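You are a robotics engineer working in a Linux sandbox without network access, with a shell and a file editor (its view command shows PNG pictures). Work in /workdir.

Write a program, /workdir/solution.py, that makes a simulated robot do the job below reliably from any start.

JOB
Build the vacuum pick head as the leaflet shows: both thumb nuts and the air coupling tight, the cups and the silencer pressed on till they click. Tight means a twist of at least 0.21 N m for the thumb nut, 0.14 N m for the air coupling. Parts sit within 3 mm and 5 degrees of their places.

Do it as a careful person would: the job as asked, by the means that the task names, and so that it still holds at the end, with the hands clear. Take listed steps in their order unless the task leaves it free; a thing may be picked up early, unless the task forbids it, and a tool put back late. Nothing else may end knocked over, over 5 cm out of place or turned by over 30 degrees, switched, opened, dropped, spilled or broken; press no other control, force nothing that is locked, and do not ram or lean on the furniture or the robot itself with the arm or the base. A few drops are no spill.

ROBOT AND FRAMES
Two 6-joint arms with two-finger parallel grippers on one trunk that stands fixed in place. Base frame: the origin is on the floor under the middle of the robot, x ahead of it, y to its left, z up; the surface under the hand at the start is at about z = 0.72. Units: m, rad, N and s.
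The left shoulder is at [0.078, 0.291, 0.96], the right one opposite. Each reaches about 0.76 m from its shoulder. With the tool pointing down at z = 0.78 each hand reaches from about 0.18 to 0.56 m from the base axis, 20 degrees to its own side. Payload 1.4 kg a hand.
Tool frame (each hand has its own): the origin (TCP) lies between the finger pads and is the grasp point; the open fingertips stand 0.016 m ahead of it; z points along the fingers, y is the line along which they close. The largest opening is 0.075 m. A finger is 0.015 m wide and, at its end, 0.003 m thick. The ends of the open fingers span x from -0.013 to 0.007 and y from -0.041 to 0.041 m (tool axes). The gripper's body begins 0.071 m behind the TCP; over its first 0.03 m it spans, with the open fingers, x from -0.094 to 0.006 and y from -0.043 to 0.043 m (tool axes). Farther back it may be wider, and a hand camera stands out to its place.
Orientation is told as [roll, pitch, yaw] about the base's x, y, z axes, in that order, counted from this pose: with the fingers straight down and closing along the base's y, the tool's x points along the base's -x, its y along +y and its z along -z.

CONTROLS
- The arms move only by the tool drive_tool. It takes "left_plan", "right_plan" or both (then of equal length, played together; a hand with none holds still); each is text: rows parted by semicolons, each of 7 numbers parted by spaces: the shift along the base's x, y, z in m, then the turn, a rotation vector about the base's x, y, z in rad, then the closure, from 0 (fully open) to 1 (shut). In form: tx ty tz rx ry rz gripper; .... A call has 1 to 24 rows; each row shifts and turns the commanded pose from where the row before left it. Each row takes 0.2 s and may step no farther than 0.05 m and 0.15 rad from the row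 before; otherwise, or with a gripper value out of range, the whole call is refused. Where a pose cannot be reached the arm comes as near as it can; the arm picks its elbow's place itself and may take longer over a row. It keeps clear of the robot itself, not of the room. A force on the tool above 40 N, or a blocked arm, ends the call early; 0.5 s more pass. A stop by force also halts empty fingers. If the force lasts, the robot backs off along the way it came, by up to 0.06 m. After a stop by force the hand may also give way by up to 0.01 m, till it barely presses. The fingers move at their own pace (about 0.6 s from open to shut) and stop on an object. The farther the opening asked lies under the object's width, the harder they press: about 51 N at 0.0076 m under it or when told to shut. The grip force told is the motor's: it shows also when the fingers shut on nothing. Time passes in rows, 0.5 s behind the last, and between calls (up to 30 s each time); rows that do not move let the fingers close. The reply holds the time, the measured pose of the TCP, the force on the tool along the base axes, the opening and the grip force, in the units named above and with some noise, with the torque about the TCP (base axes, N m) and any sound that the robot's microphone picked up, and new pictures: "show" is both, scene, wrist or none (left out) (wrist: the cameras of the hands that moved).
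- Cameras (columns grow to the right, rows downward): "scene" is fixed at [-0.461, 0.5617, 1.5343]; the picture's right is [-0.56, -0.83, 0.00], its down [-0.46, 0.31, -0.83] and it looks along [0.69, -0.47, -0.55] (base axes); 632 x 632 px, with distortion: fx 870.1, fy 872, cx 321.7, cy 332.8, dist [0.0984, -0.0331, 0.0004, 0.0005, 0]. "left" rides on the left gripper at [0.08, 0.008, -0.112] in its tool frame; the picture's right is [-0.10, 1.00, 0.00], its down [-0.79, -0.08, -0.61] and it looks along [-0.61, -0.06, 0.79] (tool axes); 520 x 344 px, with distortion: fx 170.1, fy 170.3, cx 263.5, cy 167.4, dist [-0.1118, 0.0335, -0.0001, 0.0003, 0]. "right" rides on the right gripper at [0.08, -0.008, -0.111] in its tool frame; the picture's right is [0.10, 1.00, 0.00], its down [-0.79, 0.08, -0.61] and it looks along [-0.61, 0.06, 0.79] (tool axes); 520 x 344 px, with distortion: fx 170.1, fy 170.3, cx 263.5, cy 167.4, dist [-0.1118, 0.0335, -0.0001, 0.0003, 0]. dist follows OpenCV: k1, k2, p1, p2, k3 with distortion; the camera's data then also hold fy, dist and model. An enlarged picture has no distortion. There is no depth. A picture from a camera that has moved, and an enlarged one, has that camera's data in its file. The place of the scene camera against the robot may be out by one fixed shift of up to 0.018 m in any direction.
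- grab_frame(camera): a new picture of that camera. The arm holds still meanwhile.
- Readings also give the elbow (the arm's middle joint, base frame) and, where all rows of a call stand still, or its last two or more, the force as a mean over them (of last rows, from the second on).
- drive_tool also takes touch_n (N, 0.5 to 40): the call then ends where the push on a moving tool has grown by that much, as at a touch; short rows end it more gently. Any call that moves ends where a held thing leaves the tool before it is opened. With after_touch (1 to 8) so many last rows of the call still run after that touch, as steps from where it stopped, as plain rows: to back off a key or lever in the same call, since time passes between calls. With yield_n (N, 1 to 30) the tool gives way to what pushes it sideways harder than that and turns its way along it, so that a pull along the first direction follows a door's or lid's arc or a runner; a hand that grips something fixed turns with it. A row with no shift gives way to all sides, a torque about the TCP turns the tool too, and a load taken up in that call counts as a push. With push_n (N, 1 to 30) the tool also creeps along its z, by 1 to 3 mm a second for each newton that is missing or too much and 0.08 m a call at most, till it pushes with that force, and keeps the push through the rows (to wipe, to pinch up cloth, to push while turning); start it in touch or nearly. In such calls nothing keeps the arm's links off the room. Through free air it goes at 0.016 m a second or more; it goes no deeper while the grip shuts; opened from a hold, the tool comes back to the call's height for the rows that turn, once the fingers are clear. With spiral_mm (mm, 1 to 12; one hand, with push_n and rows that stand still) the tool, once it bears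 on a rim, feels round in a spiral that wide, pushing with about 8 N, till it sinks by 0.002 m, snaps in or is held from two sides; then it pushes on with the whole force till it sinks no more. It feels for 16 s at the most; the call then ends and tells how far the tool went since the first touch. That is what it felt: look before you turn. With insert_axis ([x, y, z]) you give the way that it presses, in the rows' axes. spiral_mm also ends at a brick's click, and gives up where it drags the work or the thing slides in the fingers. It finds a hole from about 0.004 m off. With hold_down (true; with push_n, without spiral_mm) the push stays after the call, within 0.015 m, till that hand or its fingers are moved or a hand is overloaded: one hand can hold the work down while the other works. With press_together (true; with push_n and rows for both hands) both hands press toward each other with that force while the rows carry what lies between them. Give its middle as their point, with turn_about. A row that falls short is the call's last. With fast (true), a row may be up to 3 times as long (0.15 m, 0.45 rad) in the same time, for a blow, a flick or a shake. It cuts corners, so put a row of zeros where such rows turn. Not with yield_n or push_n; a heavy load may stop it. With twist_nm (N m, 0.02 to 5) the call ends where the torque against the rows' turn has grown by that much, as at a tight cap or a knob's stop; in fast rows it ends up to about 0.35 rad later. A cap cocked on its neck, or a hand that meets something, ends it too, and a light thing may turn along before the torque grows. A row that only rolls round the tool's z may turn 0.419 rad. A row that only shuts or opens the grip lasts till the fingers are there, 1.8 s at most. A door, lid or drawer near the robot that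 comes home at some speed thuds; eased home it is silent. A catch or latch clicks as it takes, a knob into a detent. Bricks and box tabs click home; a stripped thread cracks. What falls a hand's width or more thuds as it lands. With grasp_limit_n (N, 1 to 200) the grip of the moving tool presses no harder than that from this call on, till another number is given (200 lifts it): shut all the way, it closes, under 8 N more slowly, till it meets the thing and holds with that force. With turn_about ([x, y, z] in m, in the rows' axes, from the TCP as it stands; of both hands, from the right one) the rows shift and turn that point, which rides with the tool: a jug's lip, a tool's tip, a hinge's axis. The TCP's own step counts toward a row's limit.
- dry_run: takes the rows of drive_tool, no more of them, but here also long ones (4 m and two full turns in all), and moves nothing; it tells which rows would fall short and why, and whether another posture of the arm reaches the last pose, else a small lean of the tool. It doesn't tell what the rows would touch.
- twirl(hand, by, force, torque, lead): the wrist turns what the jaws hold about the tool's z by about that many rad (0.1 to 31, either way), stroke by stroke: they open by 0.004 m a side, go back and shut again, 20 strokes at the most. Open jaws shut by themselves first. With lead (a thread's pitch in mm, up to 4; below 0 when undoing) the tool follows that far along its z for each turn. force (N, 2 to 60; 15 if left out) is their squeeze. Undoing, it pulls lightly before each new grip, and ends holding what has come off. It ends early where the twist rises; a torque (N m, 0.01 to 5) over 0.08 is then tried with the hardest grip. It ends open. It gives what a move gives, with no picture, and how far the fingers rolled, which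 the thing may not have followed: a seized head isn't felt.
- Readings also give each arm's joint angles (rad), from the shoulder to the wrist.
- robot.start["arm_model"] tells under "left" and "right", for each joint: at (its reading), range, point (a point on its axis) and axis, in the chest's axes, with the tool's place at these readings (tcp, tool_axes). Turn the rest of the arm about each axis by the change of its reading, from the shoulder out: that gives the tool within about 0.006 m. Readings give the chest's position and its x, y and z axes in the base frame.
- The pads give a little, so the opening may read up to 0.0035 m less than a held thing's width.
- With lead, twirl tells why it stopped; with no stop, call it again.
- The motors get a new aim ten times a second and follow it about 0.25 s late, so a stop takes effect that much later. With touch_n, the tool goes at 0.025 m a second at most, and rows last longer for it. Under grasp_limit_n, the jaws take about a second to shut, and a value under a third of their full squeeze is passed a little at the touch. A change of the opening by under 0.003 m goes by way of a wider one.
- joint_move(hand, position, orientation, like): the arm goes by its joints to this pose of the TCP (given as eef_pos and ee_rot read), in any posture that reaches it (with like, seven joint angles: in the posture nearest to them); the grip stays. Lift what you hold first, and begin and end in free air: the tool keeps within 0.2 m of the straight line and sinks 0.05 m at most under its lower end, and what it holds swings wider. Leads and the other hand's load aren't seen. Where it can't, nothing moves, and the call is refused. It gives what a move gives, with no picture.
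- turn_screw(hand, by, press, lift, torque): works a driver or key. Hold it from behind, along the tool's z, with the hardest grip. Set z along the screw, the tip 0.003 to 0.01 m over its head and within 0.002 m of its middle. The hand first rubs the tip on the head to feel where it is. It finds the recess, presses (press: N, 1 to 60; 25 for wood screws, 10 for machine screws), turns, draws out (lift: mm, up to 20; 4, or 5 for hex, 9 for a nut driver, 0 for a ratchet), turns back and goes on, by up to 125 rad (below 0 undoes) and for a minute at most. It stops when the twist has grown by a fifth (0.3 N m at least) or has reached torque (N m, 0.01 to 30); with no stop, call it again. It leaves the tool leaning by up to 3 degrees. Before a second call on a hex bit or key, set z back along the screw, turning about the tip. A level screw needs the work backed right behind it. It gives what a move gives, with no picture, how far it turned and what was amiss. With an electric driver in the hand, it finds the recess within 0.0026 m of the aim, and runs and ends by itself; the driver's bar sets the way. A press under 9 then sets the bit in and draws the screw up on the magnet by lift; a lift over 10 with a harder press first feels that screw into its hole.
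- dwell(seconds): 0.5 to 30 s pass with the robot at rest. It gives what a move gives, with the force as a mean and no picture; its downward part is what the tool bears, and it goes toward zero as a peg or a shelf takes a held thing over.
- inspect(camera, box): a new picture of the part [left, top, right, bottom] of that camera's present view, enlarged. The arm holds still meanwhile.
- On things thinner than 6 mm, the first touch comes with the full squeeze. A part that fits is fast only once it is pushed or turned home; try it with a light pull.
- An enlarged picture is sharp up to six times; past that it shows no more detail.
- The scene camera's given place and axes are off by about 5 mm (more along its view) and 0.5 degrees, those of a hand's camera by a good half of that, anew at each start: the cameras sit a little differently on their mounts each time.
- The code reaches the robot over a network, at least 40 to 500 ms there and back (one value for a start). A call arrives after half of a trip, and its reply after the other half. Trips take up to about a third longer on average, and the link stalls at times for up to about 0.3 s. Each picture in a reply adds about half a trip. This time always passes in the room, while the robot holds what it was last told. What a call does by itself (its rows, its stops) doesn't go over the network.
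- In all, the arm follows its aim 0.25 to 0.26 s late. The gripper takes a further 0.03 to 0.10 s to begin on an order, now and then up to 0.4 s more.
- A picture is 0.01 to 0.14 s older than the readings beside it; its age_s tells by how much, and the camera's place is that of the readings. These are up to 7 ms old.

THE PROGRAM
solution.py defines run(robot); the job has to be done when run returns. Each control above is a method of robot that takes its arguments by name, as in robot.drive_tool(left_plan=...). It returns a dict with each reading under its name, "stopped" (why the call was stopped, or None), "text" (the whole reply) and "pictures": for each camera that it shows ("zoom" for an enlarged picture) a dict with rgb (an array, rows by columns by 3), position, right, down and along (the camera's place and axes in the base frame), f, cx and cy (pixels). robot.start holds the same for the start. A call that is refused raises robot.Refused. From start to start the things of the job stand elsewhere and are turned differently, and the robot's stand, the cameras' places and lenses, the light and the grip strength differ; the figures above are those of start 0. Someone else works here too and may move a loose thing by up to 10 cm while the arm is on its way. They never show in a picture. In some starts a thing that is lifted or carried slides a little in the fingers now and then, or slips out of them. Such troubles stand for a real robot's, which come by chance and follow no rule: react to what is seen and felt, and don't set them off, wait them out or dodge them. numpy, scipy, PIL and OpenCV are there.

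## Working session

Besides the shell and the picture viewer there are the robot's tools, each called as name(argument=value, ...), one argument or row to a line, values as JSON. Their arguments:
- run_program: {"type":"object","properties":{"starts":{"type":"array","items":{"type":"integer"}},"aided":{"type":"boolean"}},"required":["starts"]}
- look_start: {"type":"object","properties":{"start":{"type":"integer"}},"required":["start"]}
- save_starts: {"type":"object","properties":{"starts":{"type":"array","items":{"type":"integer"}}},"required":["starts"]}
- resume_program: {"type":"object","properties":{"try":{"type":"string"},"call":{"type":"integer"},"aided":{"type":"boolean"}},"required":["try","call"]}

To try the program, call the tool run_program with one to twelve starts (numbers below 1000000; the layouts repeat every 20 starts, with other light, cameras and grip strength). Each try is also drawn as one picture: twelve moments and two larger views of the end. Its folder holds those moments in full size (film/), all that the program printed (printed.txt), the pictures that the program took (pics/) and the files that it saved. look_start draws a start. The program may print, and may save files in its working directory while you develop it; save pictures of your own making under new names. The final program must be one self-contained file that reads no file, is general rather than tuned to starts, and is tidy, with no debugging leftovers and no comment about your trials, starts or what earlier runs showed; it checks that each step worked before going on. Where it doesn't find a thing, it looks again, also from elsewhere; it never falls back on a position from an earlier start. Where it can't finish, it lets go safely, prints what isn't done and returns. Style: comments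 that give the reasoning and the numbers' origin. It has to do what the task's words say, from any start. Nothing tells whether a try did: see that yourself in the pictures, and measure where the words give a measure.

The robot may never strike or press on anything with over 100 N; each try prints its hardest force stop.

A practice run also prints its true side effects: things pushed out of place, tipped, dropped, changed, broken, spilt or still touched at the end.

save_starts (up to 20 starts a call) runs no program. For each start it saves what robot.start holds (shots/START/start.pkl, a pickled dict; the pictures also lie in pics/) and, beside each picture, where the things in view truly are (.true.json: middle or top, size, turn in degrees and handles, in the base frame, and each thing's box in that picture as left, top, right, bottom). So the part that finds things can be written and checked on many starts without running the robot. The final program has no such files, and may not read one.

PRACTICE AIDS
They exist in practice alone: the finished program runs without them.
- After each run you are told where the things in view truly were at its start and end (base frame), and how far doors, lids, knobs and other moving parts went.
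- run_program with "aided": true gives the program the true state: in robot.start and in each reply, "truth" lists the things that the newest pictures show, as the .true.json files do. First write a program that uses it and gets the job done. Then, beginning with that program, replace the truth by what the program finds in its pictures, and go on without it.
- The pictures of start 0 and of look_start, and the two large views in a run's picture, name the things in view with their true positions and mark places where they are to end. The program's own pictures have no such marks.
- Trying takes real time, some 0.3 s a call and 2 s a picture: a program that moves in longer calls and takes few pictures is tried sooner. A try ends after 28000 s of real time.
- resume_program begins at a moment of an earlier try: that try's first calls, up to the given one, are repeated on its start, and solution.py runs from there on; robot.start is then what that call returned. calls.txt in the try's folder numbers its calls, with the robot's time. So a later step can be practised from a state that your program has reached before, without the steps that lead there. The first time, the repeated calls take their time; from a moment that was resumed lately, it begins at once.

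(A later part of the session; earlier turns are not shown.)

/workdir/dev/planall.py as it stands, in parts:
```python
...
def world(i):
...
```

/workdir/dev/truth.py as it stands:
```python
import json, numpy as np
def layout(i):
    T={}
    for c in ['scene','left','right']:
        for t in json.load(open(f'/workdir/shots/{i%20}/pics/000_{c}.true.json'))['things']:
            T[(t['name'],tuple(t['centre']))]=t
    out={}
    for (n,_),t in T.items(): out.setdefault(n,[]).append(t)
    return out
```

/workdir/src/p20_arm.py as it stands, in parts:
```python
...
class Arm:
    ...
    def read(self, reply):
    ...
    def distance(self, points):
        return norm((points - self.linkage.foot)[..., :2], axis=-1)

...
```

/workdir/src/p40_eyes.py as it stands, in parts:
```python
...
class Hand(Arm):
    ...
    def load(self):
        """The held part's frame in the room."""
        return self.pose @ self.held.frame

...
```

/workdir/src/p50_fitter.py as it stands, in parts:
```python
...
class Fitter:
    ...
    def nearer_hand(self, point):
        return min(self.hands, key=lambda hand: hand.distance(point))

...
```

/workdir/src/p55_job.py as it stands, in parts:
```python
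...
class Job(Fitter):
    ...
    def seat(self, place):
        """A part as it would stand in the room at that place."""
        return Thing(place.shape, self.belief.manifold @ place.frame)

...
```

```bash
cd /workdir && cat src/p55* src/p60*; cat build.py; cat dev/dbg.py dev/load.py dev/ed.py
```

```text
# ---------------------------------------------------------------- the job

LEANS = np.arange(0, 41, 8) * DEG  # a lean gains about 4 mm of reach for each degree
# A lying part is taken with the tool leant toward its foot, as far as the table lets the camera down.
# Leant back by the rest of a right angle, the tool then holds it upright.
RAISING_LEANS = np.array([46, 40]) * DEG
SURVEY_SPOTS = {"left": [(0.37, 0.27), (0.58, 0.27), (0.37, 0)], "right": [(0.37, -0.27), (0.58, -0.27), (0.53, 0)]}
SURVEY_BOX = [153, 10, 373, 156]  # the part of the view above the fingers


class Job(Fitter):
    """Decides what is done next, and by which hand."""

    def __init__(self, robot):
        super().__init__(robot)
        self.steps = [[Place(STEM, x, 0, 0, -20) for x in HOLES],  # in the leaflet's order
                      [Place(KEEPER, 0, 0, 26, 4)],
                      [Place(NUT, x, 0, 24, 12) for x in STUDS],
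                      [Place(CUP, x, 0, 34, 26) for x in HOLES],
                      [Place(COUPLING, *AIR_IN, 0, -8)],
                      [Place(SILENCER, *EXHAUST, 0, -12)]]
        self.places = sum(self.steps, [])
        self.surveys = 0

    def seat(self, place):
        """A part as it would stand in the room at that place."""
        return Thing(place.shape, self.belief.manifold @ place.frame)

    # ---- finding out where everything is

    def prepare(self):
        for hand in self.hands:
            hand.park()
        self.belief.place_manifold(flat_pose(0.5, 0, 0, 0), 50, 10)  # the middle of what the hands reach
        for hand in self.hands:
            self.use(hand)
            hand.calibrate_eye()
            if hand is self.hands[0]:
                self.find_manifold(180)
            self.calibrate_arm()
        self.survey()

    def find_manifold(self, sweep):
        """Searches 17 cm and so many degrees round the manifold's believed place, from several sides if need be."""
        believed = self.belief.manifold
        for swing, tilt in ((0, 25), (35, 30), (-35, 30), (0, 45)):
            if self.hand.face(believed[:3, 3], swing, tilt, 0.34):
                shot = self.manifold_shot(0.1)
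                found = self.search_manifold(shot, 0.17, np.arange(-sweep, sweep, 5), 2.5 * MM)
                self.belief.place_manifold(shot.camera @ found, 50, 10)
                if self.fit_manifold(self.manifold_shot(0.04), 0.03, least=0.75):
                    return
                self.belief.place_manifold(believed, 50, 10)
        raise Trouble("the manifold is not found")

    def calibrate_arm(self):
        """Looks at the manifold from postures like those of the work, which shows how the joints are off."""
        hand, seen = self.hand, 0
        for along, swing, tilt, distance in ((0, 0, 25, 0.3), (0.07, 0, 30, 0.25), (0.07, 50, 25, 0.23),
                                             (0, -45, 40, 0.23), (-0.05, 10, 50, 0.23)):
            manifold = self.belief.manifold
            point = manifold[:3, 3] + manifold[:3, 0] * np.sign(manifold[1, 0]) * hand.sign * along
            if hand.face(point, swing, tilt, distance):
                span = 0.015 if seen else 0.05
                seen += self.fit_manifold(self.manifold_shot(span + 0.01), span, least=0.75)
        if seen < 3:
            raise Trouble(f"the {hand.side} hand does not see the manifold")

    def survey(self):
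        """Takes stock of the loose parts, each time from other sides."""
        swings = [(-40, 40), (-15, 60), (-60, 15)][self.surveys % 3]
        self.surveys += 1
        shots = []
        for hand in sorted(self.hands, key=lambda hand: hand is not self.hand):
            self.use(hand)
            for spot in SURVEY_SPOTS[hand.side]:
                shots += [hand.picture(SURVEY_BOX) for swing in swings if hand.face(np.r_[spot, TRAY_TOP], swing, 30, 0.36)]
                swings = swings[::-1]
        KEEP_SURVEY(self, shots)  #DBG
        wanted = {step[0].shape: sum(not place.thing for place in step) for step in self.steps}
        self.bench.take_stock(Survey(shots), wanted)
        for thing in [thing for thing in self.bench.loose if not thing.stands]:
            self.examine(thing)
        STOCK(self)  #DBG

    def examine(self, thing):
        """Looks at a lying part from two sides, to tell its ends apart and to find its slope."""
        self.use(self.nearer_hand(thing.waist))
        spins = (0, -15, 15, 180, 165, 195)
        for swing in (-45, 45):
            try:
                if self.hand.face(thing.waist, swing, 30, 0.2):
                    self.locate(thing, spins)
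                    spins = (0,)
            except Missing:
                continue
        if len(spins) > 1:
            self.bench.loose.remove(thing)

    # ---- planning

    def ways_to_take(self, place):
        """Yields (cost, hand, part, yaw, lean) for the ways to take a part for this place.

        Best is a grip that also suits the place. Otherwise the part will be set down and taken anew.
        """
        for hand in self.hands:
            things = [thing for thing in self.bench.loose if thing.shape is place.shape]
            for lean in LEANS:
                putting = self.bench.gripping(hand, self.seat(place), lean, FITTED_MARGIN)[0]
                for thing in things:
                    cost, yaw = self.bench.gripping(hand, thing, lean, LOOSE_MARGIN)
                    cost += 2 * lean + 2 * hand.distance(thing.waist) + (min(putting, 10) if thing.stands else 30)
                    yield cost, hand, thing, yaw, lean
            for thing in things:
                for lean in () if thing.stands else RAISING_LEANS:
                    cost, yaw = self.bench.gripping(hand, thing, lean, LOOSE_MARGIN, thing.yaws()[:1])
                    yield cost + 20 - 2 * lean, hand, thing, yaw, lean

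    def fetch(self, place):
        """Gets a part into a hand that can bring it to the place. Returns the tool's yaw for that."""
        for _ in range(4):
            if not self.hand.held:
                cost, hand, *way = min(self.ways_to_take(place), key=lambda way: way[0], default=(math.inf, None))
                if cost == math.inf:
                    raise Missing(f"no {place.shape.name} is found within reach")
                SAY("plan", str(place), hand.side, cost, way[0].waist, way[1] / DEG, way[2] / DEG)  #DBG
                self.use(hand)
                self.pick(*way)
            hand, seat = self.hand, self.seat(place)
            yaws = seat.yaws() and [seat.suited(heading(hand.load[:3, 0]))]  # the long plate is not swung round
            _, yaw = self.bench.stance(hand, lambda yaw: hand.holding(flat_pose(*seat.frame[:3, 3], yaw)),
                                       2 * place.shape.grip_radius + FITTED_MARGIN, yaws=yaws, least=-0.02)
            if yaw is not None:
                return yaw
            self.lay_aside(self.nearer_hand(seat.waist))
        raise Trouble(f"no grip suits {place}")

    def lay_aside(self, taker):
        """Sets the held part down for that hand to take: upright if possible, else lying with its foot ahead."""
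        hand, shape = self.hand, self.hand.held.shape
        spots = self.bench.free_spots(shape.radius + 20 * MM)
        spots = spots[np.minimum(hand.distance(spots), taker.distance(spots)) > 0.24]
        spots = spots[np.argsort(np.maximum(hand.distance(spots), taker.distance(spots)))][:60]
        opening = 2 * shape.radius + LOOSE_MARGIN
        for tilt in np.unique([0, shape.sway / 2, shape.sway]):
            for spot in spots:
                upright = lambda yaw: resting(shape, spot, leaning(yaw, tilt))
                cost, yaw = self.bench.stance(hand, lambda yaw: hand.holding(upright(yaw)), opening)
                if cost < 2:
                    return self.set_down(upright(yaw))
        slope = math.atan2(hand.load[2, 0], hand.load[2, 2])
        for swing in (0, 35, -35, 70, -70):
            for spot in spots:
                yaw = hand.bearing(spot) + swing * DEG + math.pi * (slope > 0)
                thing = Thing(shape, resting(shape, spot, leaning(yaw, math.copysign(math.pi / 2, slope))))
                if (self.bench.stance(hand, lambda _: hand.holding(thing.frame), opening, yaws=[yaw])[1] is not None
                        and self.bench.gripping(hand, thing, RAISING_LEANS[0], LOOSE_MARGIN, thing.yaws()[:1])[0] < 2):
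                    return self.set_down(thing.frame)
        raise Trouble(f"there is no place to set the {shape.name} down")

    def stroke_for(self, place):
        """The hand, the lean and the two yaws of the longest stroke that turns a part at its place."""
        seat, blocks = self.seat(place), self.bench.blocks(place.thing)
        points = hand_points(2 * place.shape.grip_radius + FITTED_MARGIN + 2 * MM)
        strokes = []
        for hand in self.hands:
            swings = np.arange(100, -101, -10)
            yaws = hand.bearing(seat.waist) + swings * DEG
            for lean in LEANS:
                targets = [grip_pose(seat, yaw, lean) for yaw in yaws]
                free = [self.bench.clearance(carry(target, points), blocks) > 2 * MM and hand.slack_at(target) > 0.06
                        for target in targets]
                strokes += [(swings[i] - swings[j] - 0.1 * abs(swings[i] + swings[j]) - 2 * lean / DEG, hand, lean, yaws[[i, j]])
                            for i in range(len(free)) for j in range(i + 3, min(i + 15, len(free))) if all(free[i:j + 1])]
        if not strokes:
            raise Trouble(f"no hand can turn {place}")
        return max(strokes, key=lambda stroke: stroke[0])[1:]

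    # ---- working

    def work(self):
        self.prepare()
        self.draw_near()
        for step in self.steps:
            # The farthest place first: it needs the most lean, which the nearest part allows best.
            hand = min(self.hands, key=lambda hand: sum(
                hand.distance(thing.waist) for thing in self.bench.loose if thing.shape is step[0].shape))
            for place in sorted(step, key=lambda place: -hand.distance(self.seat(place).waist)):
                self.fill(place)

    def draw_near(self):
        pass

    def fill(self, place):
        for attempt in range(6):
            try:
                if attempt:
                    self.recover(place)
                if not place.thing:
                    self.insert(place, self.fetch(place))
                if place.shape in TIGHT:
                    hand, lean, yaws = self.stroke_for(place)
                    SAY("strokes", hand.side, lean / DEG, (yaws - hand.bearing(self.seat(place).waist)) / DEG)  #DBG
                    self.use(hand)
                    self.screw(place, lean, yaws)
                height = self.height_over_seat(place)
                if height < 2 * MM:
                    place.done = True
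                    DONE(self, place, height)  #DBG
                    return
                raise Trouble(f"{place} stands {height / MM:.0f} mm too high")
            except Trouble as trouble:
                print(f"Not yet: {trouble}.")
                SAY("TROUBLE", trouble)  #DBG
        raise Trouble(f"{place} could not be fitted")

    def back_off(self):
        """Takes the hand straight up out of whatever it was doing."""
        hand = self.hand
        hand.relax()
        if not hand.held:
            hand.grip(min(FULL_OPENING, hand.opening + FITTED_MARGIN))
        if hand.pose[2, 3] < TRAVEL_HEIGHT - 0.03:
            hand.move(hand.eased(shifted(hand.pose, UP * 45 * MM)), stride=12 * MM)

    def recover(self, place):
        """Finds out afresh how things stand. A part that is not down at its place counts as loose again."""
        self.back_off()
        self.find_manifold(45)
        if place.thing:
            self.use(self.nearer_hand(self.seat(place).waist))
            self.hand.face(self.seat(place).waist, 0, 45, 0.2)
            try:
                height = self.height_over_seat(place)
                if height < (place.depth if place.shape in TIGHT else 2 * MM):
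                    return
                self.bench.loose.append(Thing(place.shape, shifted(self.seat(place).frame, UP * height)))
                return
            except Missing:
                height = math.inf
            finally:
                if height >= (place.depth if place.shape in TIGHT else 2 * MM):
                    self.bench.fitted.remove(place.thing)
                    place.thing = None
        if not self.hand.held:
            self.survey()

    def leave(self):
        """Puts down what is still held, and takes the hands clear."""
        self.back_off()
        if self.hand.held:
            self.lay_aside(self.hand)
        self.hand.park()
def run(robot):
    job = Job(robot)
    START(job, robot)  #DBG
    for stage in (job.work, job.leave):
        try:
            stage()
        except (Trouble, robot.Refused) as trouble:
            print(f"Stopped: {trouble}.")
        except Exception: import traceback; print(traceback.format_exc()[-1500:])  #DBG
    left = [str(place) for place in job.places if not place.done]
    print("Not done: " + "; ".join(left) + "." if left else "The pick head is built.")
    SAVE()  #DBG
"""build.py [extra files] : development build; build.py final : the tidy file"""
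import sys,glob,re,base64,zlib
final=sys.argv[1:]==['final']
parts=[open(f).read().strip('\n') for f in sorted(glob.glob('/workdir/src/p*.py'))]
parts=[p for p in parts if p]
if not final: parts[1:1]=[open('/workdir/dev/dbg.py').read()];parts+=[open(f).read() if f.endswith('.py') else '_BLOB=%r'%base64.b64encode(zlib.compress(open(f,'rb').read())) for f in sys.argv[1:]]
s='\n\n\n'.join(parts)+'\n'
if final: s=''.join(l for l in s.splitlines(True) if '#DBG' not in l)
open('/workdir/solution.py','w').write(s);compile(s,'solution.py','exec');print(len(s.splitlines()),'lines')
import pickle as _pk, os as _os, time as _time
np.set_printoptions(suppress=True, precision=2, linewidth=200)
U6 = np.r_[[1e3] * 3, [1 / DEG] * 3]
_LOG = []; _SHOTS = []; _TRUTH = [None]; _CLOCK = [0.]; _TRACE = []; VERBOSE = [0]; _G = {}; _T0 = _time.process_time()
def _fmt(x): return '%.2f' % x if isinstance(x, (float, np.floating)) else np.array2string(x, precision=3 if np.abs(x).max() < .9 else 1) if isinstance(x, np.ndarray) else str(x)
def SAY(*a):
    _TRACE.append('[%d %.0fs] ' % (len(_LOG), _CLOCK[0]) + ' '.join(_fmt(x) for x in a))
    if _G.get('echo'): print(_TRACE[-1])
def LOG(arm, name, arguments, reply):
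    r = {k: v for k, v in reply.items() if k not in ('pictures', 'text', 'truth')}
    if reply.get('truth'): _TRUTH[0] = reply['truth']
    _CLOCK[0] = reply.get('clock', _CLOCK[0])
    _LOG.append(dict(side=arm.side, name=name, args=arguments, reply=r, q=arm.joints.copy(), cmd=arm.command.copy(), mean=arm.belief.mean.copy()))
    t = [l for l in reply['text'].split('\n') if not l.startswith(('clock', 'left_', 'right_', 'chest', 'truth', 'left joints', 'right joints'))]
    if name != 'inspect' and (reply['stopped'] or t): SAY('REPLY', arm.side, reply['stopped'], ' | '.join(t)[:300])
def SHOW(tag, shot, fits=(), *a, bad=False):
    SAY(tag, ' '.join('%d/%.2f' % (f.hits, f.share) for f in fits), *a, 'PIC' if bad else '')
    if not (bad or VERBOSE[0]): return
    im = cv2.resize(shot.rgb, None, fx=2, fy=2, interpolation=cv2.INTER_CUBIC)
    c = cv2.findContours(shot.mask, cv2.RETR_LIST, cv2.CHAIN_APPROX_NONE)[0]
    cv2.drawContours(im, [x * 2 for x in c], -1, (255, 255, 0), 1)
    for f in fits:
        if hasattr(f, 'pixels'):
            for q, g in zip(f.pixels, f.good): cv2.circle(im, tuple(int(round(x)) for x in (q + .5) * 2 - .5), 1, (0, 255, 0) if g else (255, 0, 255), -1)
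    name = 'v%04d_%s' % (len(_LOG), tag); cv2.putText(im, name, (5, 22), 0, .8, (255, 255, 255), 2)
    cv2.imwrite(name + '.jpg', im[..., ::-1], [cv2.IMWRITE_JPEG_QUALITY, 80])
def KEEP(tag, **k): _SHOTS.append(dict(tag=tag, n=len(_LOG), **k))
def KEEP_SURVEY(job, shots):
    for s in shots: KEEP('survey%d' % job.surveys, rgb=cv2.imencode('.jpg', s.rgb, [cv2.IMWRITE_JPEG_QUALITY, 95])[1], f=s.focal, c=s.centre, mask=cv2.imencode('.png', s.mask)[1], tint=s.tint, camera=s.camera, mean=job.belief.mean.copy(), fitted=[(t.shape.name, t.frame) for t in job.bench.fitted])
def STOCK(job):
    L = job.bench.loose
    SAY('stock', ' '.join('%s:%d' % (n, sum(t.shape.name == n for t in L)) for n in ('stem', 'keeper', 'nut', 'cup', 'coupling', 'silencer')), 'least %.2f' % min([getattr(t, 'score', 1) for t in L] + [1]), 'lying', [(t.shape.name, t.waist.round(3), t.frame[:3, 2].round(2)) for t in L if not t.stands])
def TRUE(shape, frame, r=.03):
    return [t['centre'] + [t['yaw'], t['tilt']] for t in _TRUTH[0] or [] if (shape.name if shape else 'nut') in t['name'] and norm(np.array(t['centre'][:2]) - frame[:2, 3]) < r][:2]
def DONE(job, place, height):
    m = [t['centre'][:2] + [t['yaw']] for t in _TRUTH[0] or [] if 'manifold' in t['name']]
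    SAY('DONE', str(place), height * 1e3, m)
def START(job, robot): _G['job'] = job
def SAVE():
    SAY('cpu', _time.process_time() - _T0)
    open('trace.txt', 'w').write('\n'.join(_TRACE) + '\n')
    _pk.dump(_LOG, open('log.pkl', 'wb'))
    if _SHOTS: _pk.dump(_SHOTS, open('kept.pkl', 'wb'))
import glob,pickle
for _f in sorted(glob.glob('/workdir/src/p*.py')):
    exec(compile(open(_f).read(),_f,'exec'))
    if 'p10' in _f: exec(open('/workdir/dev/dbg.py').read())
_G['echo']=1
def kshot(k):
    rgb=k['rgb'] if k['rgb'].ndim==3 else cv2.imdecode(k['rgb'],1)
    s=Shot(dict(rgb=rgb,f=k['f'],cx=k['c'][0],cy=k['c'][1]),k['tint'],k.get('camera'))
    if 'mask' in k: s.mask=k['mask'].copy() if k['mask'].shape==rgb.shape[:2] else cv2.imdecode(k['mask'],0)
    return s
class FakeRobot:
    def __init__(s,i): s.start=pickle.load(open(f'/workdir/shots/{i%20}/start.pkl','rb'))
def sub(f,a,b,n=1):
    import glob
    f=glob.glob('/workdir/src/%s*'%f)[0] if '/' not in f else f
    s=open(f).read(); assert s.count(a)>=1,(f,a); assert n!=1 or s.count(a)==1,('many',f,a); open(f,'w').write(s.replace(a,b))
def between(f,a,b,new):
    import glob
    f=glob.glob('/workdir/src/%s*'%f)[0] if '/' not in f else f
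    s=open(f).read(); i=s.index(a); j=s.index(b,i) if b else len(s); open(f,'w').write(s[:i]+new+s[j:])
```

```bash
cd /workdir && ls runs | tail -5; ls runs/029_start0 | head -50; grep -E "^\[[0-9]+ [0-9]+s\] (in|not in|TROUBLE|pressed)" runs/029_start0/trace.txt | cut -c1-260 | head -60
```

```text
027_start12
028_start0
028_start5
029_start0
029_start5
calls.txt
film
film.png
kept.pkl
log.pkl
pics
printed.txt
solution.py
trace.txt
v0377_man.jpg
v0471_load.jpg
v0611_load.jpg
v0732_load.jpg
v0757_load.jpg
[106 151s] in 0 (0.2 -0.7 3.5|-0.1) (-0.3 0.0 -4.6|-0.2)
[108 154s] pressed 4 [ 0.197 -0.242  0.04  -0.344 -0.051 -0.14 ] 
[133 187s] in 1 (0.1 0.7 1.9|0.1) (0.1 0.1 -2.8|-0.2) (-0.8 0.2 -10.4|-0.2)
[135 190s] pressed 4 [-0.233 -0.234 -0.829  0.045  0.191 -0.179] 
[162 224s] in 1 (-1.1 1.0 0.8|0.0) (0.5 -0.3 -2.0|0.1) (-0.3 0.9 -8.4|0.1)
[164 226s] pressed 4 [-0.1  0.6 -1.4  0.1 -0.2  0. ] 
[189 258s] in 1 (0.2 0.7 1.9|-0.1) (0.9 -0.3 -1.4|-0.1) (-0.3 -0.6 -7.9|-0.2)
[191 260s] pressed 4 [-0.484 -0.177 -0.847  0.063  0.068 -0.272] 
[223 298s] in 7 (-0.6 0.3 2.0|0.0) (-0.6 0.3 -0.6|0.0) (-0.6 0.3 -0.6|0.0) (-0.6 0.3 -0.7|0.1) (-0.6 0.4 -0.8|0.1) (-0.6 0.5 -1.1|-0.1) (-0.4 0.2 -0.6|-0.1) (0.1 -1.0 -1.3|-0.1) (0.2 -0.7 -5.4|-0.1)
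[225 300s] pressed 4 [-0.2 -0.3 -1.  -0.1 -0.1 -0. ] 
[252 333s] in 1 (-0.0 -0.9 3.0|0.0) (-0.2 -0.7 -1.4|0.0) (0.3 -0.9 -7.0|0.0)
[254 335s] pressed 4 [-0.356 -0.781 -0.162 -0.148  0.044  0.031] 
[282 371s] in 0 (1.2 1.1 5.3|-0.1) (0.6 0.6 -5.1|-0.1)
[284 374s] pressed 4 [ 0.2  1.  -1.3  0.5 -0.1  0. ] 
[308 405s] in 0 (-0.4 0.8 1.8|0.1) (-0.7 -0.1 -2.2|0.0)
[397 594s] in 0 (-0.1 -0.2 1.0|0.1) (-0.5 -0.3 -3.3|0.2)
[480 767s] in 1 (0.4 1.3 3.6|0.1) (-0.2 0.2 -2.3|0.1) (-0.0 0.3 -7.9|0.1)
[482 769s] pressed 4 [-0.05   0.338  0.064 -0.12   0.123  0.085] snap
[507 801s] in 1 (-0.1 1.2 2.9|-0.0) (0.1 1.3 -1.8|-0.0) (-0.7 -0.3 -7.0|-0.1)
[509 803s] pressed 4 [-0.9  0.3 -0.4  0.2  0.1  0. ] snap
[534 834s] in 1 (0.1 0.6 2.1|-0.1) (0.5 1.2 -0.4|-0.1) (-1.6 -0.3 -5.0|-0.1)
[536 836s] pressed 4 [-1.4 -0.1 -0.3 -0.3  0.3 -0.1] snap
[563 868s] in 2 (0.1 0.6 3.1|-0.2) (-0.3 0.6 -1.2|-0.2) (-0.7 0.8 -2.7|0.2) (-1.2 0.3 -7.0|0.2)
[565 870s] pressed 4 [-1.3  0.6 -0.4  0.3  0.3  0.2] snap
[590 901s] in 1 (-0.4 0.1 2.6|0.0) (0.6 0.8 -0.4|0.0) (-0.9 -0.8 -6.8|0.1)
[592 903s] pressed 4 [-0.764  0.094  0.868  0.023  0.184  0.05 ] snap
[617 936s] in 1 (-0.6 1.3 1.5|-0.0) (-0.3 1.0 -1.4|0.2) (-1.2 0.2 -5.1|0.2)
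[619 938s] pressed 4 [-0.77   0.841  0.627  0.046  0.128  0.217] snap
[645 972s] in 1 (0.0 -0.1 -0.1|-0.2) (1.1 -1.1 -1.0|-0.2) (0.5 -0.6 -2.1|-0.1)
[748 1216s] not in (0.8 0.0 3.4|0.0) (0.7 -0.1 2.9|0.1) (0.4 -0.4 2.7|0.1) (0.3 -0.5 2.8|-0.0) (0.3 -0.6 2.8|0.0) (0.3 -0.6 2.8|0.0) (0.3 -0.8 2.8|-0.0) (0.4 -0.9 2.9|-0.0) (0.4 -0.8 2.8|0.0) (0.5 -0.7 2.9|-0.0) (0.5 -0.4 2.6|0.0) (0.4 -0.0 2.5|-0.0) (0.3 -0.2
[748 1216s] TROUBLE the silencer does not go in
[770 1239s] in 7 (-0.7 0.1 3.5|-0.2) (1.1 -1.8 0.5|-0.1) (1.0 -1.1 -0.3|0.0) (1.1 -1.0 -0.1|0.0) (1.1 -0.8 0.1|0.0) (0.9 -0.9 -0.3|0.1) (0.8 -0.6 -0.4|0.1) (0.4 -0.2 -0.5|0.0) (-1.8 2.1 -3.6|0.0)
[772 1242s] pressed 4 [-0.676  0.248 -0.081 -0.409 -0.137  0.21 ] snap
```

```bash
cd /workdir && grep -E "^\[[0-9]+ [0-9]+s\] (stroke|tighten|strokes|REPLY)" runs/029_start0/trace.txt | cut -c1-220 | head -120
```

```text
[311 408s] strokes left 0.00 [ 70. -70.]
[321 430s] stroke 0 7.20 0.07 [ 0.2  0.3 -3.4 -0.2  0.   0.3] [[0.45, 0.112, 0.78, 177.0, 0]]
[323 437s] stroke 1 6.71 0.00 [-0.3  0.8 -3.1 -0.1  0.2  0.4] [[0.449, 0.113, 0.78, 39.0, 0]]
[325 444s] stroke 2 6.23 0.00 [ 0.2  0.4 -3.7 -0.1  0.4  0.3] [[0.449, 0.113, 0.779, -100.0, 0]]
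[327 451s] stroke 3 5.74 0.03 [-0.3  0.4 -3.8 -0.1  0.3  0.5] [[0.449, 0.113, 0.779, 122.0, 0]]
[329 458s] stroke 4 5.25 0.02 [-0.5  0.6 -3.6  0.1  0.4  0.5] [[0.449, 0.113, 0.779, -18.0, 0]]
[331 465s] stroke 5 4.77 0.02 [-0.4  0.3 -3.1 -0.1  0.3  0.4] [[0.449, 0.113, 0.778, -157.0, 0]]
[333 472s] stroke 6 4.28 0.06 [ 0.2  2.5 -3.5 -0.   0.4  0.6] [[0.449, 0.113, 0.778, 68.0, 0]]
[335 480s] stroke 7 3.80 0.03 [-0.6  0.8 -3.5  0.1  0.5  0.5] [[0.449, 0.113, 0.777, -71.0, 0]]
[337 487s] stroke 8 3.31 0.00 [-1.   0.6 -3.7  0.2  0.3  0.7] [[0.449, 0.113, 0.777, 150.0, 0]]
[339 494s] stroke 9 2.82 0.05 [-0.7  1.2 -3.9  0.1  0.4  0.4] [[0.449, 0.113, 0.776, 10.0, 0]]
[341 501s] stroke 10 2.34 0.06 [-0.6  0.6 -2.9 -0.   0.2  0.6] [[0.448, 0.113, 0.776, -129.0, 0]]
[343 508s] stroke 11 1.85 0.00 [-0.5  1.7 -3.1  0.1  0.7  0.8] [[0.448, 0.113, 0.775, 95.0, 0]]
[345 515s] stroke 12 1.36 0.02 [-0.8  1.3 -3.1 -0.1  0.4  0.4] [[0.448, 0.113, 0.775, -46.0, 0]]
[347 522s] stroke 13 0.88 0.00 [-1.1  0.5 -2.5  0.   0.3  0.7] [[0.448, 0.113, 0.774, 176.0, 0]]
[349 529s] stroke 14 0.39 0.04 [-0.9  0.3 -3.3  0.   0.4  0.5] [[0.448, 0.113, 0.774, 41.0, 0]]
[351 536s] stroke 15 0.00 0.14 [-1.1  0.5 -2.8  0.   0.4  1. ] [[0.448, 0.114, 0.773, -67.0, 0]]
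[355 542s] tighten 29.09 0.12 [  3.1   1.4 -10.8   5.7   6.  -27.5] [[0.448, 0.113, 0.773, -68.0, 0]]
[356 544s] tighten 29.09 0.16 [  3.7  -2.4  -5.    2.6   6.5 -30.5] [[0.448, 0.113, 0.773, -68.0, 0]]
[357 545s] tighten 29.09 0.14 [  5.   -0.   -9.2   5.9   6.9 -31. ] [[0.448, 0.114, 0.773, -69.0, 0]]
[358 546s] tighten 29.09 0.17 [  4.1   1.9 -12.    9.5   3.7 -27.9] [[0.448, 0.114, 0.773, -69.0, 0]]
[359 547s] tighten 29.09 0.11 [  4.8   0.2  -9.2   5.7   7.7 -20.2] [[0.448, 0.113, 0.773, -69.0, 0]]
[360 548s] tighten 36.36 0.07 [  6.   -2.3  -5.1   3.4   9.  -20. ] [[0.448, 0.114, 0.773, -69.0, 0]]
[361 549s] tighten 36.36 0.12 [  5.   -3.6  -2.1   1.5   8.1 -16. ] [[0.448, 0.114, 0.773, -69.0, 0]]
[362 550s] tighten 36.36 0.14 [  5.4  -2.3  -3.2   5.7   7.9 -23.6] [[0.448, 0.114, 0.773, -69.0, 0]]
[363 551s] tighten 36.36 0.14 [  4.9  -4.8  -1.6   0.8   7.7 -27.1] [[0.448, 0.114, 0.773, -69.0, 0]]
[364 552s] tighten 36.36 0.16 [  4.4  -2.6  -4.2   5.6   7.5 -30.5] [[0.448, 0.114, 0.773, -70.0, 0]]
[365 554s] tighten 36.36 0.25 [  5.4  -4.9  -0.8   1.6   9.1 -33.5] [[0.448, 0.114, 0.773, -70.0, 0]]
[366 555s] tighten 45.45 0.21 [  5.5  -2.8  -1.9   4.    6.3 -39.4] [[0.448, 0.114, 0.773, -71.0, 0]]
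[367 556s] tighten 45.45 0.25 [  5.1  -2.5  -2.6   4.7   6.9 -40.8] [[0.448, 0.114, 0.773, -73.0, 0]]
[368 557s] tighten 45.45 0.29 [  5.3  -2.   -3.    4.5   8.7 -38.6] [[0.448, 0.114, 0.773, -74.0, 0]]
[369 558s] tighten 45.45 0.25 [  5.8  -4.1   0.6   2.4   7.6 -46.1] [[0.448, 0.114, 0.773, -75.0, 0]]
[370 559s] tighten 45.45 0.31 [  5.8  -4.3   1.3   2.2   7.4 -47.1] [[0.448, 0.114, 0.773, -76.0, 0]]
[371 560s] tighten 45.45 0.36 [  7.6  -6.1   4.1  -0.3  11.1 -50.2] [[0.448, 0.114, 0.773, -77.0, 0]]
[372 562s] tighten 45.45 0.36 [  7.5  -6.1   4.2  -1.2   9.6 -51.4] [[0.448, 0.114, 0.773, -78.0, 0]]
[400 597s] strokes right 0.00 [ 70. -70.]
[408 611s] stroke 0 7.55 0.03 [-0.7  1.4 -5.3 -0.2  0.5  0.7] [[0.442, -0.138, 0.78, 149.0, 0]]
[410 618s] stroke 1 7.07 0.03 [-1.9  2.5 -4.9 -0.3  0.6  1. ] [[0.442, -0.138, 0.78, 10.0, 0]]
[412 625s] stroke 2 6.58 0.02 [-1.7  1.5 -4.4 -0.3  0.7  0.9] [[0.442, -0.138, 0.779, -122.0, 0]]
[414 632s] stroke 3 6.09 0.03 [-2.1  2.  -4.5 -0.3  0.5  0.9] [[0.442, -0.138, 0.779, 100.0, 0]]
[416 639s] stroke 4 5.61 0.01 [-2.2  1.7 -5.4 -0.3  0.5  0.9] [[0.442, -0.138, 0.779, -37.0, 0]]
[418 646s] stroke 5 5.12 0.05 [-2.4  1.8 -5.4 -0.3  0.7  0.9] [[0.442, -0.138, 0.778, -177.0, 0]]
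[420 653s] stroke 6 4.64 0.02 [-2.1  1.2 -5.7 -0.3  0.8  0.9] [[0.441, -0.138, 0.778, 44.0, 0]]
[422 660s] stroke 7 4.15 0.05 [-1.8  1.3 -5.6 -0.2  0.5  0.9] [[0.442, -0.138, 0.777, -91.0, 0]]
[424 667s] stroke 8 3.66 0.08 [-2.5  2.1 -5.1 -0.2  0.7  0.7] [[0.441, -0.138, 0.777, 130.0, 0]]
[426 674s] stroke 9 3.18 0.00 [-2.2  1.6 -5.1 -0.3  0.6  0.7] [[0.441, -0.138, 0.776, -7.0, 0]]
[428 681s] stroke 10 2.69 -0.02 [-2.1  1.8 -5.  -0.3  0.6  0.9] [[0.442, -0.138, 0.776, -148.0, 0]]
[430 688s] stroke 11 2.20 -0.02 [-2.6  2.1 -5.4 -0.5  0.6  0.7] [[0.441, -0.138, 0.775, 74.0, 0]]
[432 695s] stroke 12 1.72 0.03 [-2.2  1.4 -5.  -0.4  0.8  0.9] [[0.441, -0.138, 0.775, -61.0, 0]]
[434 702s] stroke 13 1.23 0.06 [-2.6  1.6 -5.3 -0.3  0.8  0.7] [[0.441, -0.138, 0.774, 160.0, 0]]
[436 709s] stroke 14 0.75 -0.02 [ 0.1 -0.6 -1.1 -0.4  0.1  0.6] [[0.441, -0.138, 0.774, 31.0, 0]]
[438 716s] stroke 15 0.26 0.12 [ 0.5  0.1 -0.6 -0.4  0.1  1.6] [[0.442, -0.138, 0.773, -89.0, 0]]
[442 722s] tighten 29.09 0.15 [-1.9 -2.2 -1.8  7.5 -0.1 25.3] [[0.442, -0.139, 0.773, -90.0, 0]]
[443 723s] tighten 29.09 0.13 [-5.2 -3.7  1.   1.3 -1.4 23.2] [[0.442, -0.139, 0.773, -92.0, 0]]
[444 724s] tighten 29.09 0.15 [-5.6 -2.4 -3.3  7.4 -0.  25.9] [[0.442, -0.139, 0.773, -93.0, 0]]
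[445 725s] tighten 29.09 0.21 [-5.3 -1.8 -3.6  8.3 -0.2 28.2] [[0.442, -0.139, 0.773, -95.0, 0]]
[446 726s] tighten 29.09 0.21 [-5.5 -1.4 -4.6  9.1 -0.3 31. ] [[0.442, -0.139, 0.773, -96.0, 0]]
[447 727s] tighten 36.36 0.21 [-6.3 -0.1 -7.1 11.8 -2.2 30.2] [[0.442, -0.139, 0.773, -97.0, 0]]
[448 728s] tighten 36.36 0.23 [-6.1 -1.2 -5.   9.8 -1.6 29.4] [[0.442, -0.139, 0.773, -99.0, 0]]
[449 730s] tighten 36.36 0.32 [-6.2 -1.3 -5.3  7.4 -2.  33.3] [[0.442, -0.139, 0.773, -100.0, 0]]
[450 731s] tighten 36.36 0.22 [-6.7 -0.1 -6.7 10.7 -1.5 33.7] [[0.442, -0.139, 0.773, -101.0, 0]]
[451 732s] tighten 36.36 0.27 [-6.7 -1.3 -5.   9.3 -1.9 35.7] [[0.442, -0.139, 0.773, -103.0, 0]]
[452 733s] tighten 36.36 0.26 [-7.1 -0.3 -6.4 11.  -1.9 39.3] [[0.442, -0.139, 0.773, -104.0, 0]]
[453 734s] tighten 45.45 0.28 [-7.4 -0.9 -5.5 10.9 -2.  42.9] [[0.442, -0.139, 0.773, -105.0, 0]]
[454 735s] tighten 45.45 0.31 [-7.4 -5.5  2.3  2.6 -2.3 41.9] [[0.442, -0.139, 0.773, -106.0, 0]]
[455 736s] tighten 45.45 0.34 [-6.9 -5.2  2.3  3.6 -0.3 46.4] [[0.442, -0.139, 0.773, -107.0, 0]]
[480 767s] REPLY right None heard: snap
[509 803s] REPLY right None heard: snap
[535 835s] REPLY right None heard: snap
[564 869s] REPLY right None heard: snap
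[590 901s] REPLY right None heard: snap
[618 937s] REPLY right None heard: snap
[648 976s] strokes right 16.00 [ 70. -70.]
[657 997s] stroke 0 4.09 0.02 [ 2.1  0.1 -0.6  0.3 -0.2  0.3] []
[659 1004s] stroke 1 3.60 0.03 [ 2.  -0.1 -0.   0.3 -0.2  0.2] []
[661 1011s] stroke 2 3.11 0.01 [ 1.6 -0.1 -0.5  0.4 -0.4  0.2] []
[663 1018s] stroke 3 2.63 0.01 [ 1.9 -0.3 -0.1  0.5 -0.1  0.4] []
[665 1025s] stroke 4 2.14 0.03 [ 2.  -0.6 -1.2  0.4 -0.3 -0.2] []
[667 1032s] stroke 5 1.66 0.00 [ 1.9 -0.4 -1.2  0.2 -0.4  0.1] []
[669 1039s] stroke 6 1.17 0.00 [ 1.1 -0.1 -1.2  0.4 -0.   0.1] []
[671 1046s] stroke 7 0.68 0.01 [ 1.6 -0.2 -0.3  0.2 -0.2  0.2] []
[673 1053s] stroke 8 0.20 -0.01 [ 1.6 -0.4 -0.5  0.2 -0.4  0.1] []
[675 1060s] stroke 9 0.00 0.02 [ 1.3 -0.3 -0.6  0.1 -0.3  0.4] []
[677 1067s] stroke 10 0.00 0.08 [-1.8  0.6 -1.3  0.4  0.4  0.7] []
[679 1074s] stroke 11 0.00 0.07 [-0.1  0.2 -0.9  0.1  0.   0.6] []
[681 1081s] stroke 12 0.00 0.04 [-1.1  0.4 -1.4  0.2  0.3  0.5] []
[683 1088s] stroke 13 0.00 0.09 [-0.3  0.1 -1.6  0.2  0.2  0.9] []
[685 1095s] stroke 14 0.00 0.06 [-0.4 -0.  -1.5 -0.1  0.   0.5] []
[687 1102s] stroke 15 0.00 0.04 [-0.659 -0.388 -0.771  0.241  0.191  0.334] []
[689 1110s] stroke 16 0.00 0.05 [-1.3  0.1 -1.3  0.2  0.1  0.7] []
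[691 1117s] stroke 17 0.00 0.04 [ 0.  -0.8 -1.6  0.3 -0.1  0.5] []
[693 1124s] stroke 18 0.00 0.06 [-2.   0.3 -1.4  0.2  0.3  0.7] []
[695 1131s] stroke 19 0.00 0.06 [ 1.3 -0.8 -1.4  0.1 -0.2  0.5] []
[697 1138s] stroke 20 0.00 0.10 [ 1.3 -0.8 -1.4  0.1 -0.2  0.4] []
[699 1145s] stroke 21 0.00 0.05 [-0.6 -0.3 -1.6  0.1  0.2  0.8] []
[701 1152s] stroke 22 0.00 0.08 [-0.5 -0.4 -1.6  0.2  0.1  0.7] []
[703 1159s] stroke 23 0.00 0.13 [-1.1  0.3 -1.2  0.1  0.3  0.6] []
[707 1166s] tighten 22.73 0.19 [-6.9  0.  -1.4  1.6  2.3  9. ] []
[708 1167s] tighten 22.73 0.16 [-2.7  0.7 -1.8  1.2  7.5 15.5] []
[709 1168s] tighten 22.73 0.19 [-3.7  0.2 -1.1 -0.1 10.4 23.2] []
[710 1169s] tighten 22.73 0.24 [-2.6 -0.9  2.2 -4.9 11.1 27.9] []
[711 1170s] tighten 22.73 0.28 [-3.3  1.8 -3.   2.1 10.1 25.4] []
[712 1171s] tighten 22.73 0.28 [-2.8  0.2 -0.3 -1.3 10.4 35.1] []
[772 1242s] REPLY left None heard: snap
```

```bash
cd /workdir && cat mont.py; grep -E "\] (load|seat|part) " runs/029_start0/trace.txt | cut -c1-140 | awk 'NR%2==0' | tail -52; grep -E "\] (load|seat|part) " runs/029_start5/trace.txt | grep -E "silencer|coupling"| cut -c1-140 ; python3 mont.py 2 1500 runs/029_start0/v0732_load.jpg runs/029_start0/v0757_load.jpg runs/029_start0/v0471_load.jpg runs/029_start0/v0611_load.jpg
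```

```text
"""mont.py cols width files... -> view/o.jpg"""
import sys,cv2,numpy as np
c,w=int(sys.argv[1]),int(sys.argv[2]);I=[cv2.imread(f) for f in sys.argv[3:]]
h=int(w*I[0].shape[0]/I[0].shape[1]);I=[cv2.resize(i,(w,h),interpolation=cv2.INTER_AREA) for i in I]
I+=[0*I[0]]*(-len(I)%c)
cv2.imwrite('/workdir/view/o.jpg',np.vstack([np.hstack(I[i:i+c]) for i in range(0,len(I),c)]),[1,90])
[98 141s] load 86/0.91 stem [ 0.04  -0.109 -0.552 -0.183  0.846 -0.   ] 
[113 159s] seat 102/0.99 stem [ 0.109 -0.022 -0.412 -0.681  0.899 -0.   ] 
[124 176s] load 73/0.86 stem [-0.022 -0.172 -0.205 -0.302  0.677  0.   ] 
[140 195s] seat 93/1.00 stem [ 0.083  0.02  -0.517 -0.78   0.766  0.   ] 
[153 213s] load 48/0.84 stem [-0.3 -0.2 -0.1 -0.3  1.1 -0. ] 
[169 231s] seat 66/0.80 stem [-0.2 -0.1 -1.  -0.1 -0.5  0. ] 
[180 247s] load 64/0.90 stem [-0.3 -0.4 -0.1 -0.6  0.9  0. ] 
[196 266s] seat 86/0.99 stem [ 0.2 -0.1 -1.1 -0.6  0.6 -0. ] 
[208 282s] load 56/0.93 stem [ 0.169  0.033 -0.093  0.007  0.316 -0.   ] 
[230 305s] seat 66/0.80 stem [-0.164  0.038 -0.446 -0.582 -0.392  0.   ] 
[243 322s] load 51/0.88 stem [ 0.56   0.187  0.018  0.194 -0.001  0.   ] 
[259 340s] seat 66/0.80 stem [-0.149  0.148 -0.714 -0.515 -0.049 -0.   ] 
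[274 362s] load 194/0.99 keeper [-0.486 -0.315 -0.116 -0.375 -0.187 -0.067] 
[289 379s] seat 166/0.98 keeper [-0.   0.5 -1.8 -0.6 -0.3  0.1] 
[300 394s] load 75/0.89 nut [ 0.004 -0.101 -0.139 -0.038  0.276 -0.   ] 
[316 420s] seat 96/0.92 nut [ 0.2 -0.3  7.7  0.3  0.2 -0. ] 
[381 576s] part 89/0.86 nut [-0.   1.5 -0.3 -0.2  0.1 -0. ] 
[392 589s] load 65/0.77 nut [ 0.029  0.008 -0.062 -0.013 -0.007 -0.   ] 
[460 741s] seat 84/0.81 nut [ 0.123 -0.109  0.316  0.37   0.344 -0.   ] 
[471 755s] load 36/0.50 cup [ 0.2  0.4 -0.4  0.5  1.2  0. ] PIC
[487 774s] seat 109/0.99 cup [-0.011  0.085  0.756  0.162  0.154 -0.   ] 
[498 789s] load 52/0.85 cup [ 0.169 -0.254  0.016 -0.365 -0.695 -0.   ] 
[514 808s] seat 89/0.99 cup [-0.165  0.044  0.037  0.158  0.034 -0.   ] 
[525 823s] load 50/0.96 cup [-0.1 -1.2  0.1 -3.  -0.3 -0. ] 
[541 841s] seat 87/0.99 cup [ 0.258 -0.176 -0.417 -0.028  0.272  0.   ] 
[552 856s] load 50/0.85 cup [-0.5 -1.   0.2 -2.  -0.8 -0. ] 
[570 875s] seat 85/0.92 cup [-0.145 -0.125 -0.563 -0.5   -0.176 -0.   ] 
[581 890s] load 57/0.97 cup [-0.1 -0.5 -0.  -1.  -0.7  0. ] 
[597 908s] seat 90/0.99 cup [ 0.11   0.    -0.346 -0.248 -0.512  0.   ] 
[608 924s] load 60/0.97 cup [-0.2 -0.6 -0.  -1.2 -0.2  0. ] 
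[624 943s] seat 90/1.00 cup [ 0.084 -0.249  0.051 -0.282 -0.391  0.   ] 
[636 962s] load 79/0.86 coupling [ 0.806 -0.181 -0.002  0.211 -0.273 -0.   ] 
[652 987s] seat 92/0.94 coupling [-0.  -0.1  4.6 -0.2 -0.2  0. ] 
[721 1186s] part 101/0.73 silencer [-0.5 -1.2  1.2  0.4  0.7 -0. ] 
[732 1200s] load 42/0.66 silencer [-0.2 -0.1  2.5 -0.2 -4.1  0. ] PIC
[777 1246s] seat 97/0.79 silencer [-0.064 -0.16   0.818 -0.328 -0.147  0.   ] 
[660 1065s] part 113/0.87 coupling [-0.4 -2.6  3.   0.  -0.1 -0. ] 
[669 1077s] load 108/0.95 coupling [ 0.506  0.054 -0.102  0.399 -0.339 -0.002] 
[672 1082s] load 102/0.90 coupling [ 0.008 -0.203  0.087 -0.314 -0.124 -0.   ] 
[686 1106s] seat 92/0.94 coupling [ 0.1 -0.1  4.5 -0.1 -0.1  0. ] 
[730 1218s] seat 91/0.93 coupling [-0.011 -0.162 -0.851 -0.164 -0.121  0.   ] 
[734 1229s] part 105/0.76 silencer [-0.9 -1.4  0.8  0.5  0.9  0. ] 
[743 1240s] load 42/0.82 silencer [ 0.9 -0.   0.  -0.  -1.1  0. ] 
[746 1245s] load 45/0.88 silencer [-0.002  0.07   0.004  0.027 -0.092  0.   ] 
[771 1274s] load 42/0.82 silencer [-0.002 -0.107  0.027 -0.224 -0.035 -0.   ] 
[784 1289s] seat 85/0.72 silencer [-0.047 -0.15   0.241 -0.102  0.115  0.   ] 
```

View /workdir/view/o.jpg

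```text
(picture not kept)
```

```bash
cd /workdir && cat dev/planall.py; ls dev; python3 - <<'E'
import json,glob,numpy as np
for s in range(20):
    f=glob.glob(f'shots/{s}/pics/*scene*.true.json')[0]
    t=json.load(open(f))
    t=t['things'] if isinstance(t,dict) and 'things' in t else t
    m=[x for x in t if 'manifold' in x['name']][0]
    print(s,{k:m[k] for k in m if k not in('box','name','size')})
E
```

```text
exec(open('/workdir/dev/load.py').read())
import sys,time; sys.path.insert(0,'/workdir/dev')
from truth import layout
def world(i):
    J=Job(FakeRobot(i)); L=layout(i); m=L['vacuum manifold'][0]; B=J.bench
    J.belief.place_manifold(flat_pose(*m['centre'][:2], .754, m['yaw'] * DEG) @ pose((0, .026, 0)),1,1)
    for nm, sh, z in (('brass stem', STEM, .732), ('suction cup', CUP, .732), ('thumb nut', NUT, .732), ('keeper plate', KEEPER, .736)):
        B.loose += [Thing(sh, flat_pose(*t['centre'][:2], z, t['yaw'] * DEG)) for t in L[nm]]
    S=sorted([t.frame[:3,3] for t in B.loose if t.shape is STEM],key=lambda p:p[0]); d=unit((S[4]+S[5]-S[0]-S[1]))*.05
    B.loose+=[Thing(COUPLING,pose(S[4]+d+UP*.0035)),Thing(SILENCER,pose(S[5]+d))]
    top=[t for t in B.loose if t.shape is KEEPER][0].frame
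    B.keeper_rest = [block(top, 95 * MM, 8 * MM, 0, TABLE + 16 * MM)] + [block(top @ pose((x * MM, 0, 0)), 8 * MM, 26 * MM, 0, TABLE + 24 * MM) for x in (-95, 95)]
    return J
def plan(J):
    out=[]
    for step in J.steps:
        hand = min(J.hands, key=lambda hand: sum(hand.distance(t.waist) for t in J.bench.loose if t.shape is step[0].shape)); o=[]
        for place in sorted(step, key=lambda place: -hand.distance(J.seat(place).waist)):
            c,h,t,y,l=min(J.ways_to_take(place),key=lambda w:w[0])
            o.append('%s%d%s'%(h.side[0],round(l/DEG),'X' if c==math.inf else 'R' if c>10 else '!' if c-2*l>2.2 else ''))
            J.bench.loose.remove(t); place.thing=Thing(place.shape,place.frame); J.bench.fitted.append(place.thing)
            if place.shape in TIGHT:
                try: h,l,ys=J.stroke_for(place); o[-1]+='(%s%d %d)'%(h.side[0],round(l/DEG),round((ys[0]-ys[1])/DEG))
                except Trouble: o[-1]+='(XX)'
        out.append(step[0].shape.name[:4]+' '+' '.join(o))
    return ' | '.join(out)
if __name__=='__main__':
    for i in map(int,sys.argv[1:]):
        t=time.time(); print(i,plan(world(i)),'%.0fs'%(time.time()-t),flush=True)
a1.py
a3.py
a4.py
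a5.py
a6.py
a7.py
a8.py
a9.py
base.py
common.py
dbg.py
e1.py
e10.py
e11.py
e12.py
e13.py
e14.py
e15.py
e16.py
e17.py
e18.py
e19.py
e2.py
e20.py
e21.py
e3.py
e4.py
e5.py
e6.py
e7.py
e8.py
e9.py
ed.py
fit0.py
jsteps.py
lay.py
load.py
planall.py
plot.py
prof.py
src_v0
steps.py
sv.py
svt.py
tau.py
truth.py
vis0.py
vis1.py
0 {'centre': [0.42, -0.013, 0.749], 'yaw': -92.0, 'tilt': 0, 'foot_top_z': [0.72, 0.778]}
1 {'centre': [0.562, -0.06, 0.749], 'yaw': -79.0, 'tilt': 0, 'foot_top_z': [0.72, 0.778]}
2 {'centre': [0.422, 0.02, 0.749], 'yaw': -107.0, 'tilt': 0, 'foot_top_z': [0.72, 0.778]}
3 {'centre': [0.453, 0.027, 0.749], 'yaw': -101.0, 'tilt': 0, 'foot_top_z': [0.72, 0.778]}
4 {'centre': [0.474, -0.081, 0.749], 'yaw': -68.0, 'tilt': 0, 'foot_top_z': [0.72, 0.778]}
5 {'centre': [0.422, -0.031, 0.749], 'yaw': -102.0, 'tilt': 0, 'foot_top_z': [0.72, 0.778]}
6 {'centre': [0.516, -0.057, 0.749], 'yaw': 85.0, 'tilt': 0, 'foot_top_z': [0.72, 0.778]}
7 {'centre': [0.529, 0.012, 0.749], 'yaw': 83.0, 'tilt': 0, 'foot_top_z': [0.72, 0.778]}
8 {'centre': [0.47, 0.012, 0.749], 'yaw': -98.0, 'tilt': 0, 'foot_top_z': [0.72, 0.778]}
9 {'centre': [0.526, -0.011, 0.749], 'yaw': -71.0, 'tilt': 0, 'foot_top_z': [0.72, 0.778]}
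10 {'centre': [0.54, 0.064, 0.749], 'yaw': -97.0, 'tilt': 0, 'foot_top_z': [0.72, 0.778]}
11 {'centre': [0.583, 0.031, 0.749], 'yaw': 111.0, 'tilt': 0, 'foot_top_z': [0.72, 0.778]}
12 {'centre': [0.58, 0.037, 0.749], 'yaw': -101.0, 'tilt': 0, 'foot_top_z': [0.72, 0.778]}
13 {'centre': [0.478, 0.029, 0.749], 'yaw': 86.0, 'tilt': 0, 'foot_top_z': [0.72, 0.778]}
14 {'centre': [0.503, -0.056, 0.749], 'yaw': 98.0, 'tilt': 0, 'foot_top_z': [0.72, 0.778]}
15 {'centre': [0.488, -0.062, 0.749], 'yaw': -94.0, 'tilt': 0, 'foot_top_z': [0.72, 0.778]}
16 {'centre': [0.466, 0.006, 0.749], 'yaw': -76.0, 'tilt': 0, 'foot_top_z': [0.72, 0.778]}
17 {'centre': [0.508, -0.034, 0.749], 'yaw': 94.0, 'tilt': 0, 'foot_top_z': [0.72, 0.778]}
18 {'centre': [0.471, 0.092, 0.749], 'yaw': -107.0, 'tilt': 0, 'foot_top_z': [0.72, 0.778]}
19 {'centre': [0.522, 0.06, 0.749], 'yaw': -91.0, 'tilt': 0, 'foot_top_z': [0.72, 0.778]}
```

```bash
cd /workdir && cat > dev/far.py <<'E'
__name__='x'
exec(open('/workdir/dev/planall.py').read())
for i in range(20):
    J=world(i); o=[]
    for p in [J.steps[0][0],J.steps[0][2],J.steps[0][3],J.steps[0][5]]+J.steps[2]+J.steps[4]+J.steps[5]:
        w=J.seat(p).waist; o.append(J.nearer_hand(w).distance(w))
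    print(i,np.round(o,3)*1000, round(max(o),3))
E
python3 dev/far.py; (python3 dev/planall.py 1 10 11 & python3 dev/planall.py 12 7 9; wait)
```

```text
0 [454. 488. 471. 435. 433. 414. 437. 420.] 0.488
1 [582. 586. 578. 568. 554. 565. 541. 524.] 0.586
2 [462. 477. 484. 433. 456. 399. 423. 442.] 0.484
3 [477. 496. 509. 471. 468. 441. 442. 469.] 0.509
4 [505. 496. 493. 493. 466. 498. 447. 440.] 0.505
5 [479. 480. 457. 415. 465. 388. 452. 410.] 0.48
6 [454. 486. 504. 516. 436. 497. 523. 556.] 0.556
7 [493. 533. 520. 497. 468. 485. 564. 562.] 0.564
8 [495. 518. 523. 483. 483. 457. 464. 474.] 0.523
9 [517. 564. 571. 562. 486. 561. 519. 517.] 0.571
10 [540. 555. 565. 570. 533. 544. 500. 522.] 0.57
11 [582. 584. 559. 512. 581. 481. 629. 583.] 0.629
12 [592. 604. 612. 588. 588. 562. 549. 568.] 0.612
13 [461. 484. 468. 441. 435. 426. 531. 507.] 0.531
14 [458. 476. 488. 493. 450. 463. 520. 542.] 0.542
15 [540. 520. 503. 475. 520. 459. 487. 451.] 0.54
16 [462. 507. 527. 508. 434. 499. 460. 472.] 0.527
17 [466. 491. 506. 489. 452. 464. 531. 559.] 0.559
18 [480. 484. 489. 505. 482. 478. 430. 442.] 0.505
19 [515. 537. 551. 561. 503. 539. 483. 513.] 0.561
12 stem l40 l40 l32 l32 l32 l32 | keep r40! | nut r0R(l40 100) r24(r32 120) | cup l32 l40 l40 r40 r40 r32 | coup l24(l32 140) | sile l24 12s
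1 stem r32 r40 l40 l40 l32 l32 | keep l40! | nut r40(l24 120) r24(r32 120) | cup r32 r32 r32 r32 r32 r24 | coup l24(r24 140) | sile l40 14s
7 stem l24 l24 l16 l16 l0 l8 | keep l0 | nut r40(l8 140) r24(r0 140) | cup r32 r32 r24 r16 r16 r16 | coup l32(r24 100) | sile l24 19s
10 stem l32 l24 l24 l24 l24 l16 | keep r40! | nut r24R(l24 140) r24(r32 140) | cup l40 r0R r40 r40 r32 r32 | coup l8(l16 140) | sile l16 17s
11 stem l40 l32 l32 l24 l16 l16 | keep l24 | nut r40(l0 140) r32(r40 120) | cup r40 r32 r32 r32 r32 r32 | coup l40(XX) | sile l32 16s
9 stem l40 l40 l32 l24 l24 l32 | keep l24 | nut r40(l8 140) r24(r40 140) | cup r32 r32 r32 r32 r24 r24 | coup l40(r16 140) | sile l40 17s
```

```bash
cd /workdir && ls shots/11/pics; python3 mont.py 2 632 shots/11/pics/*scene.png shots/12/pics/*scene.png shots/1/pics/*scene.png shots/10/pics/*scene.png
```

```text
000_left.json
000_left.png
000_left.true.json
000_right.json
000_right.png
000_right.true.json
000_scene.json
000_scene.png
000_scene.true.json
```

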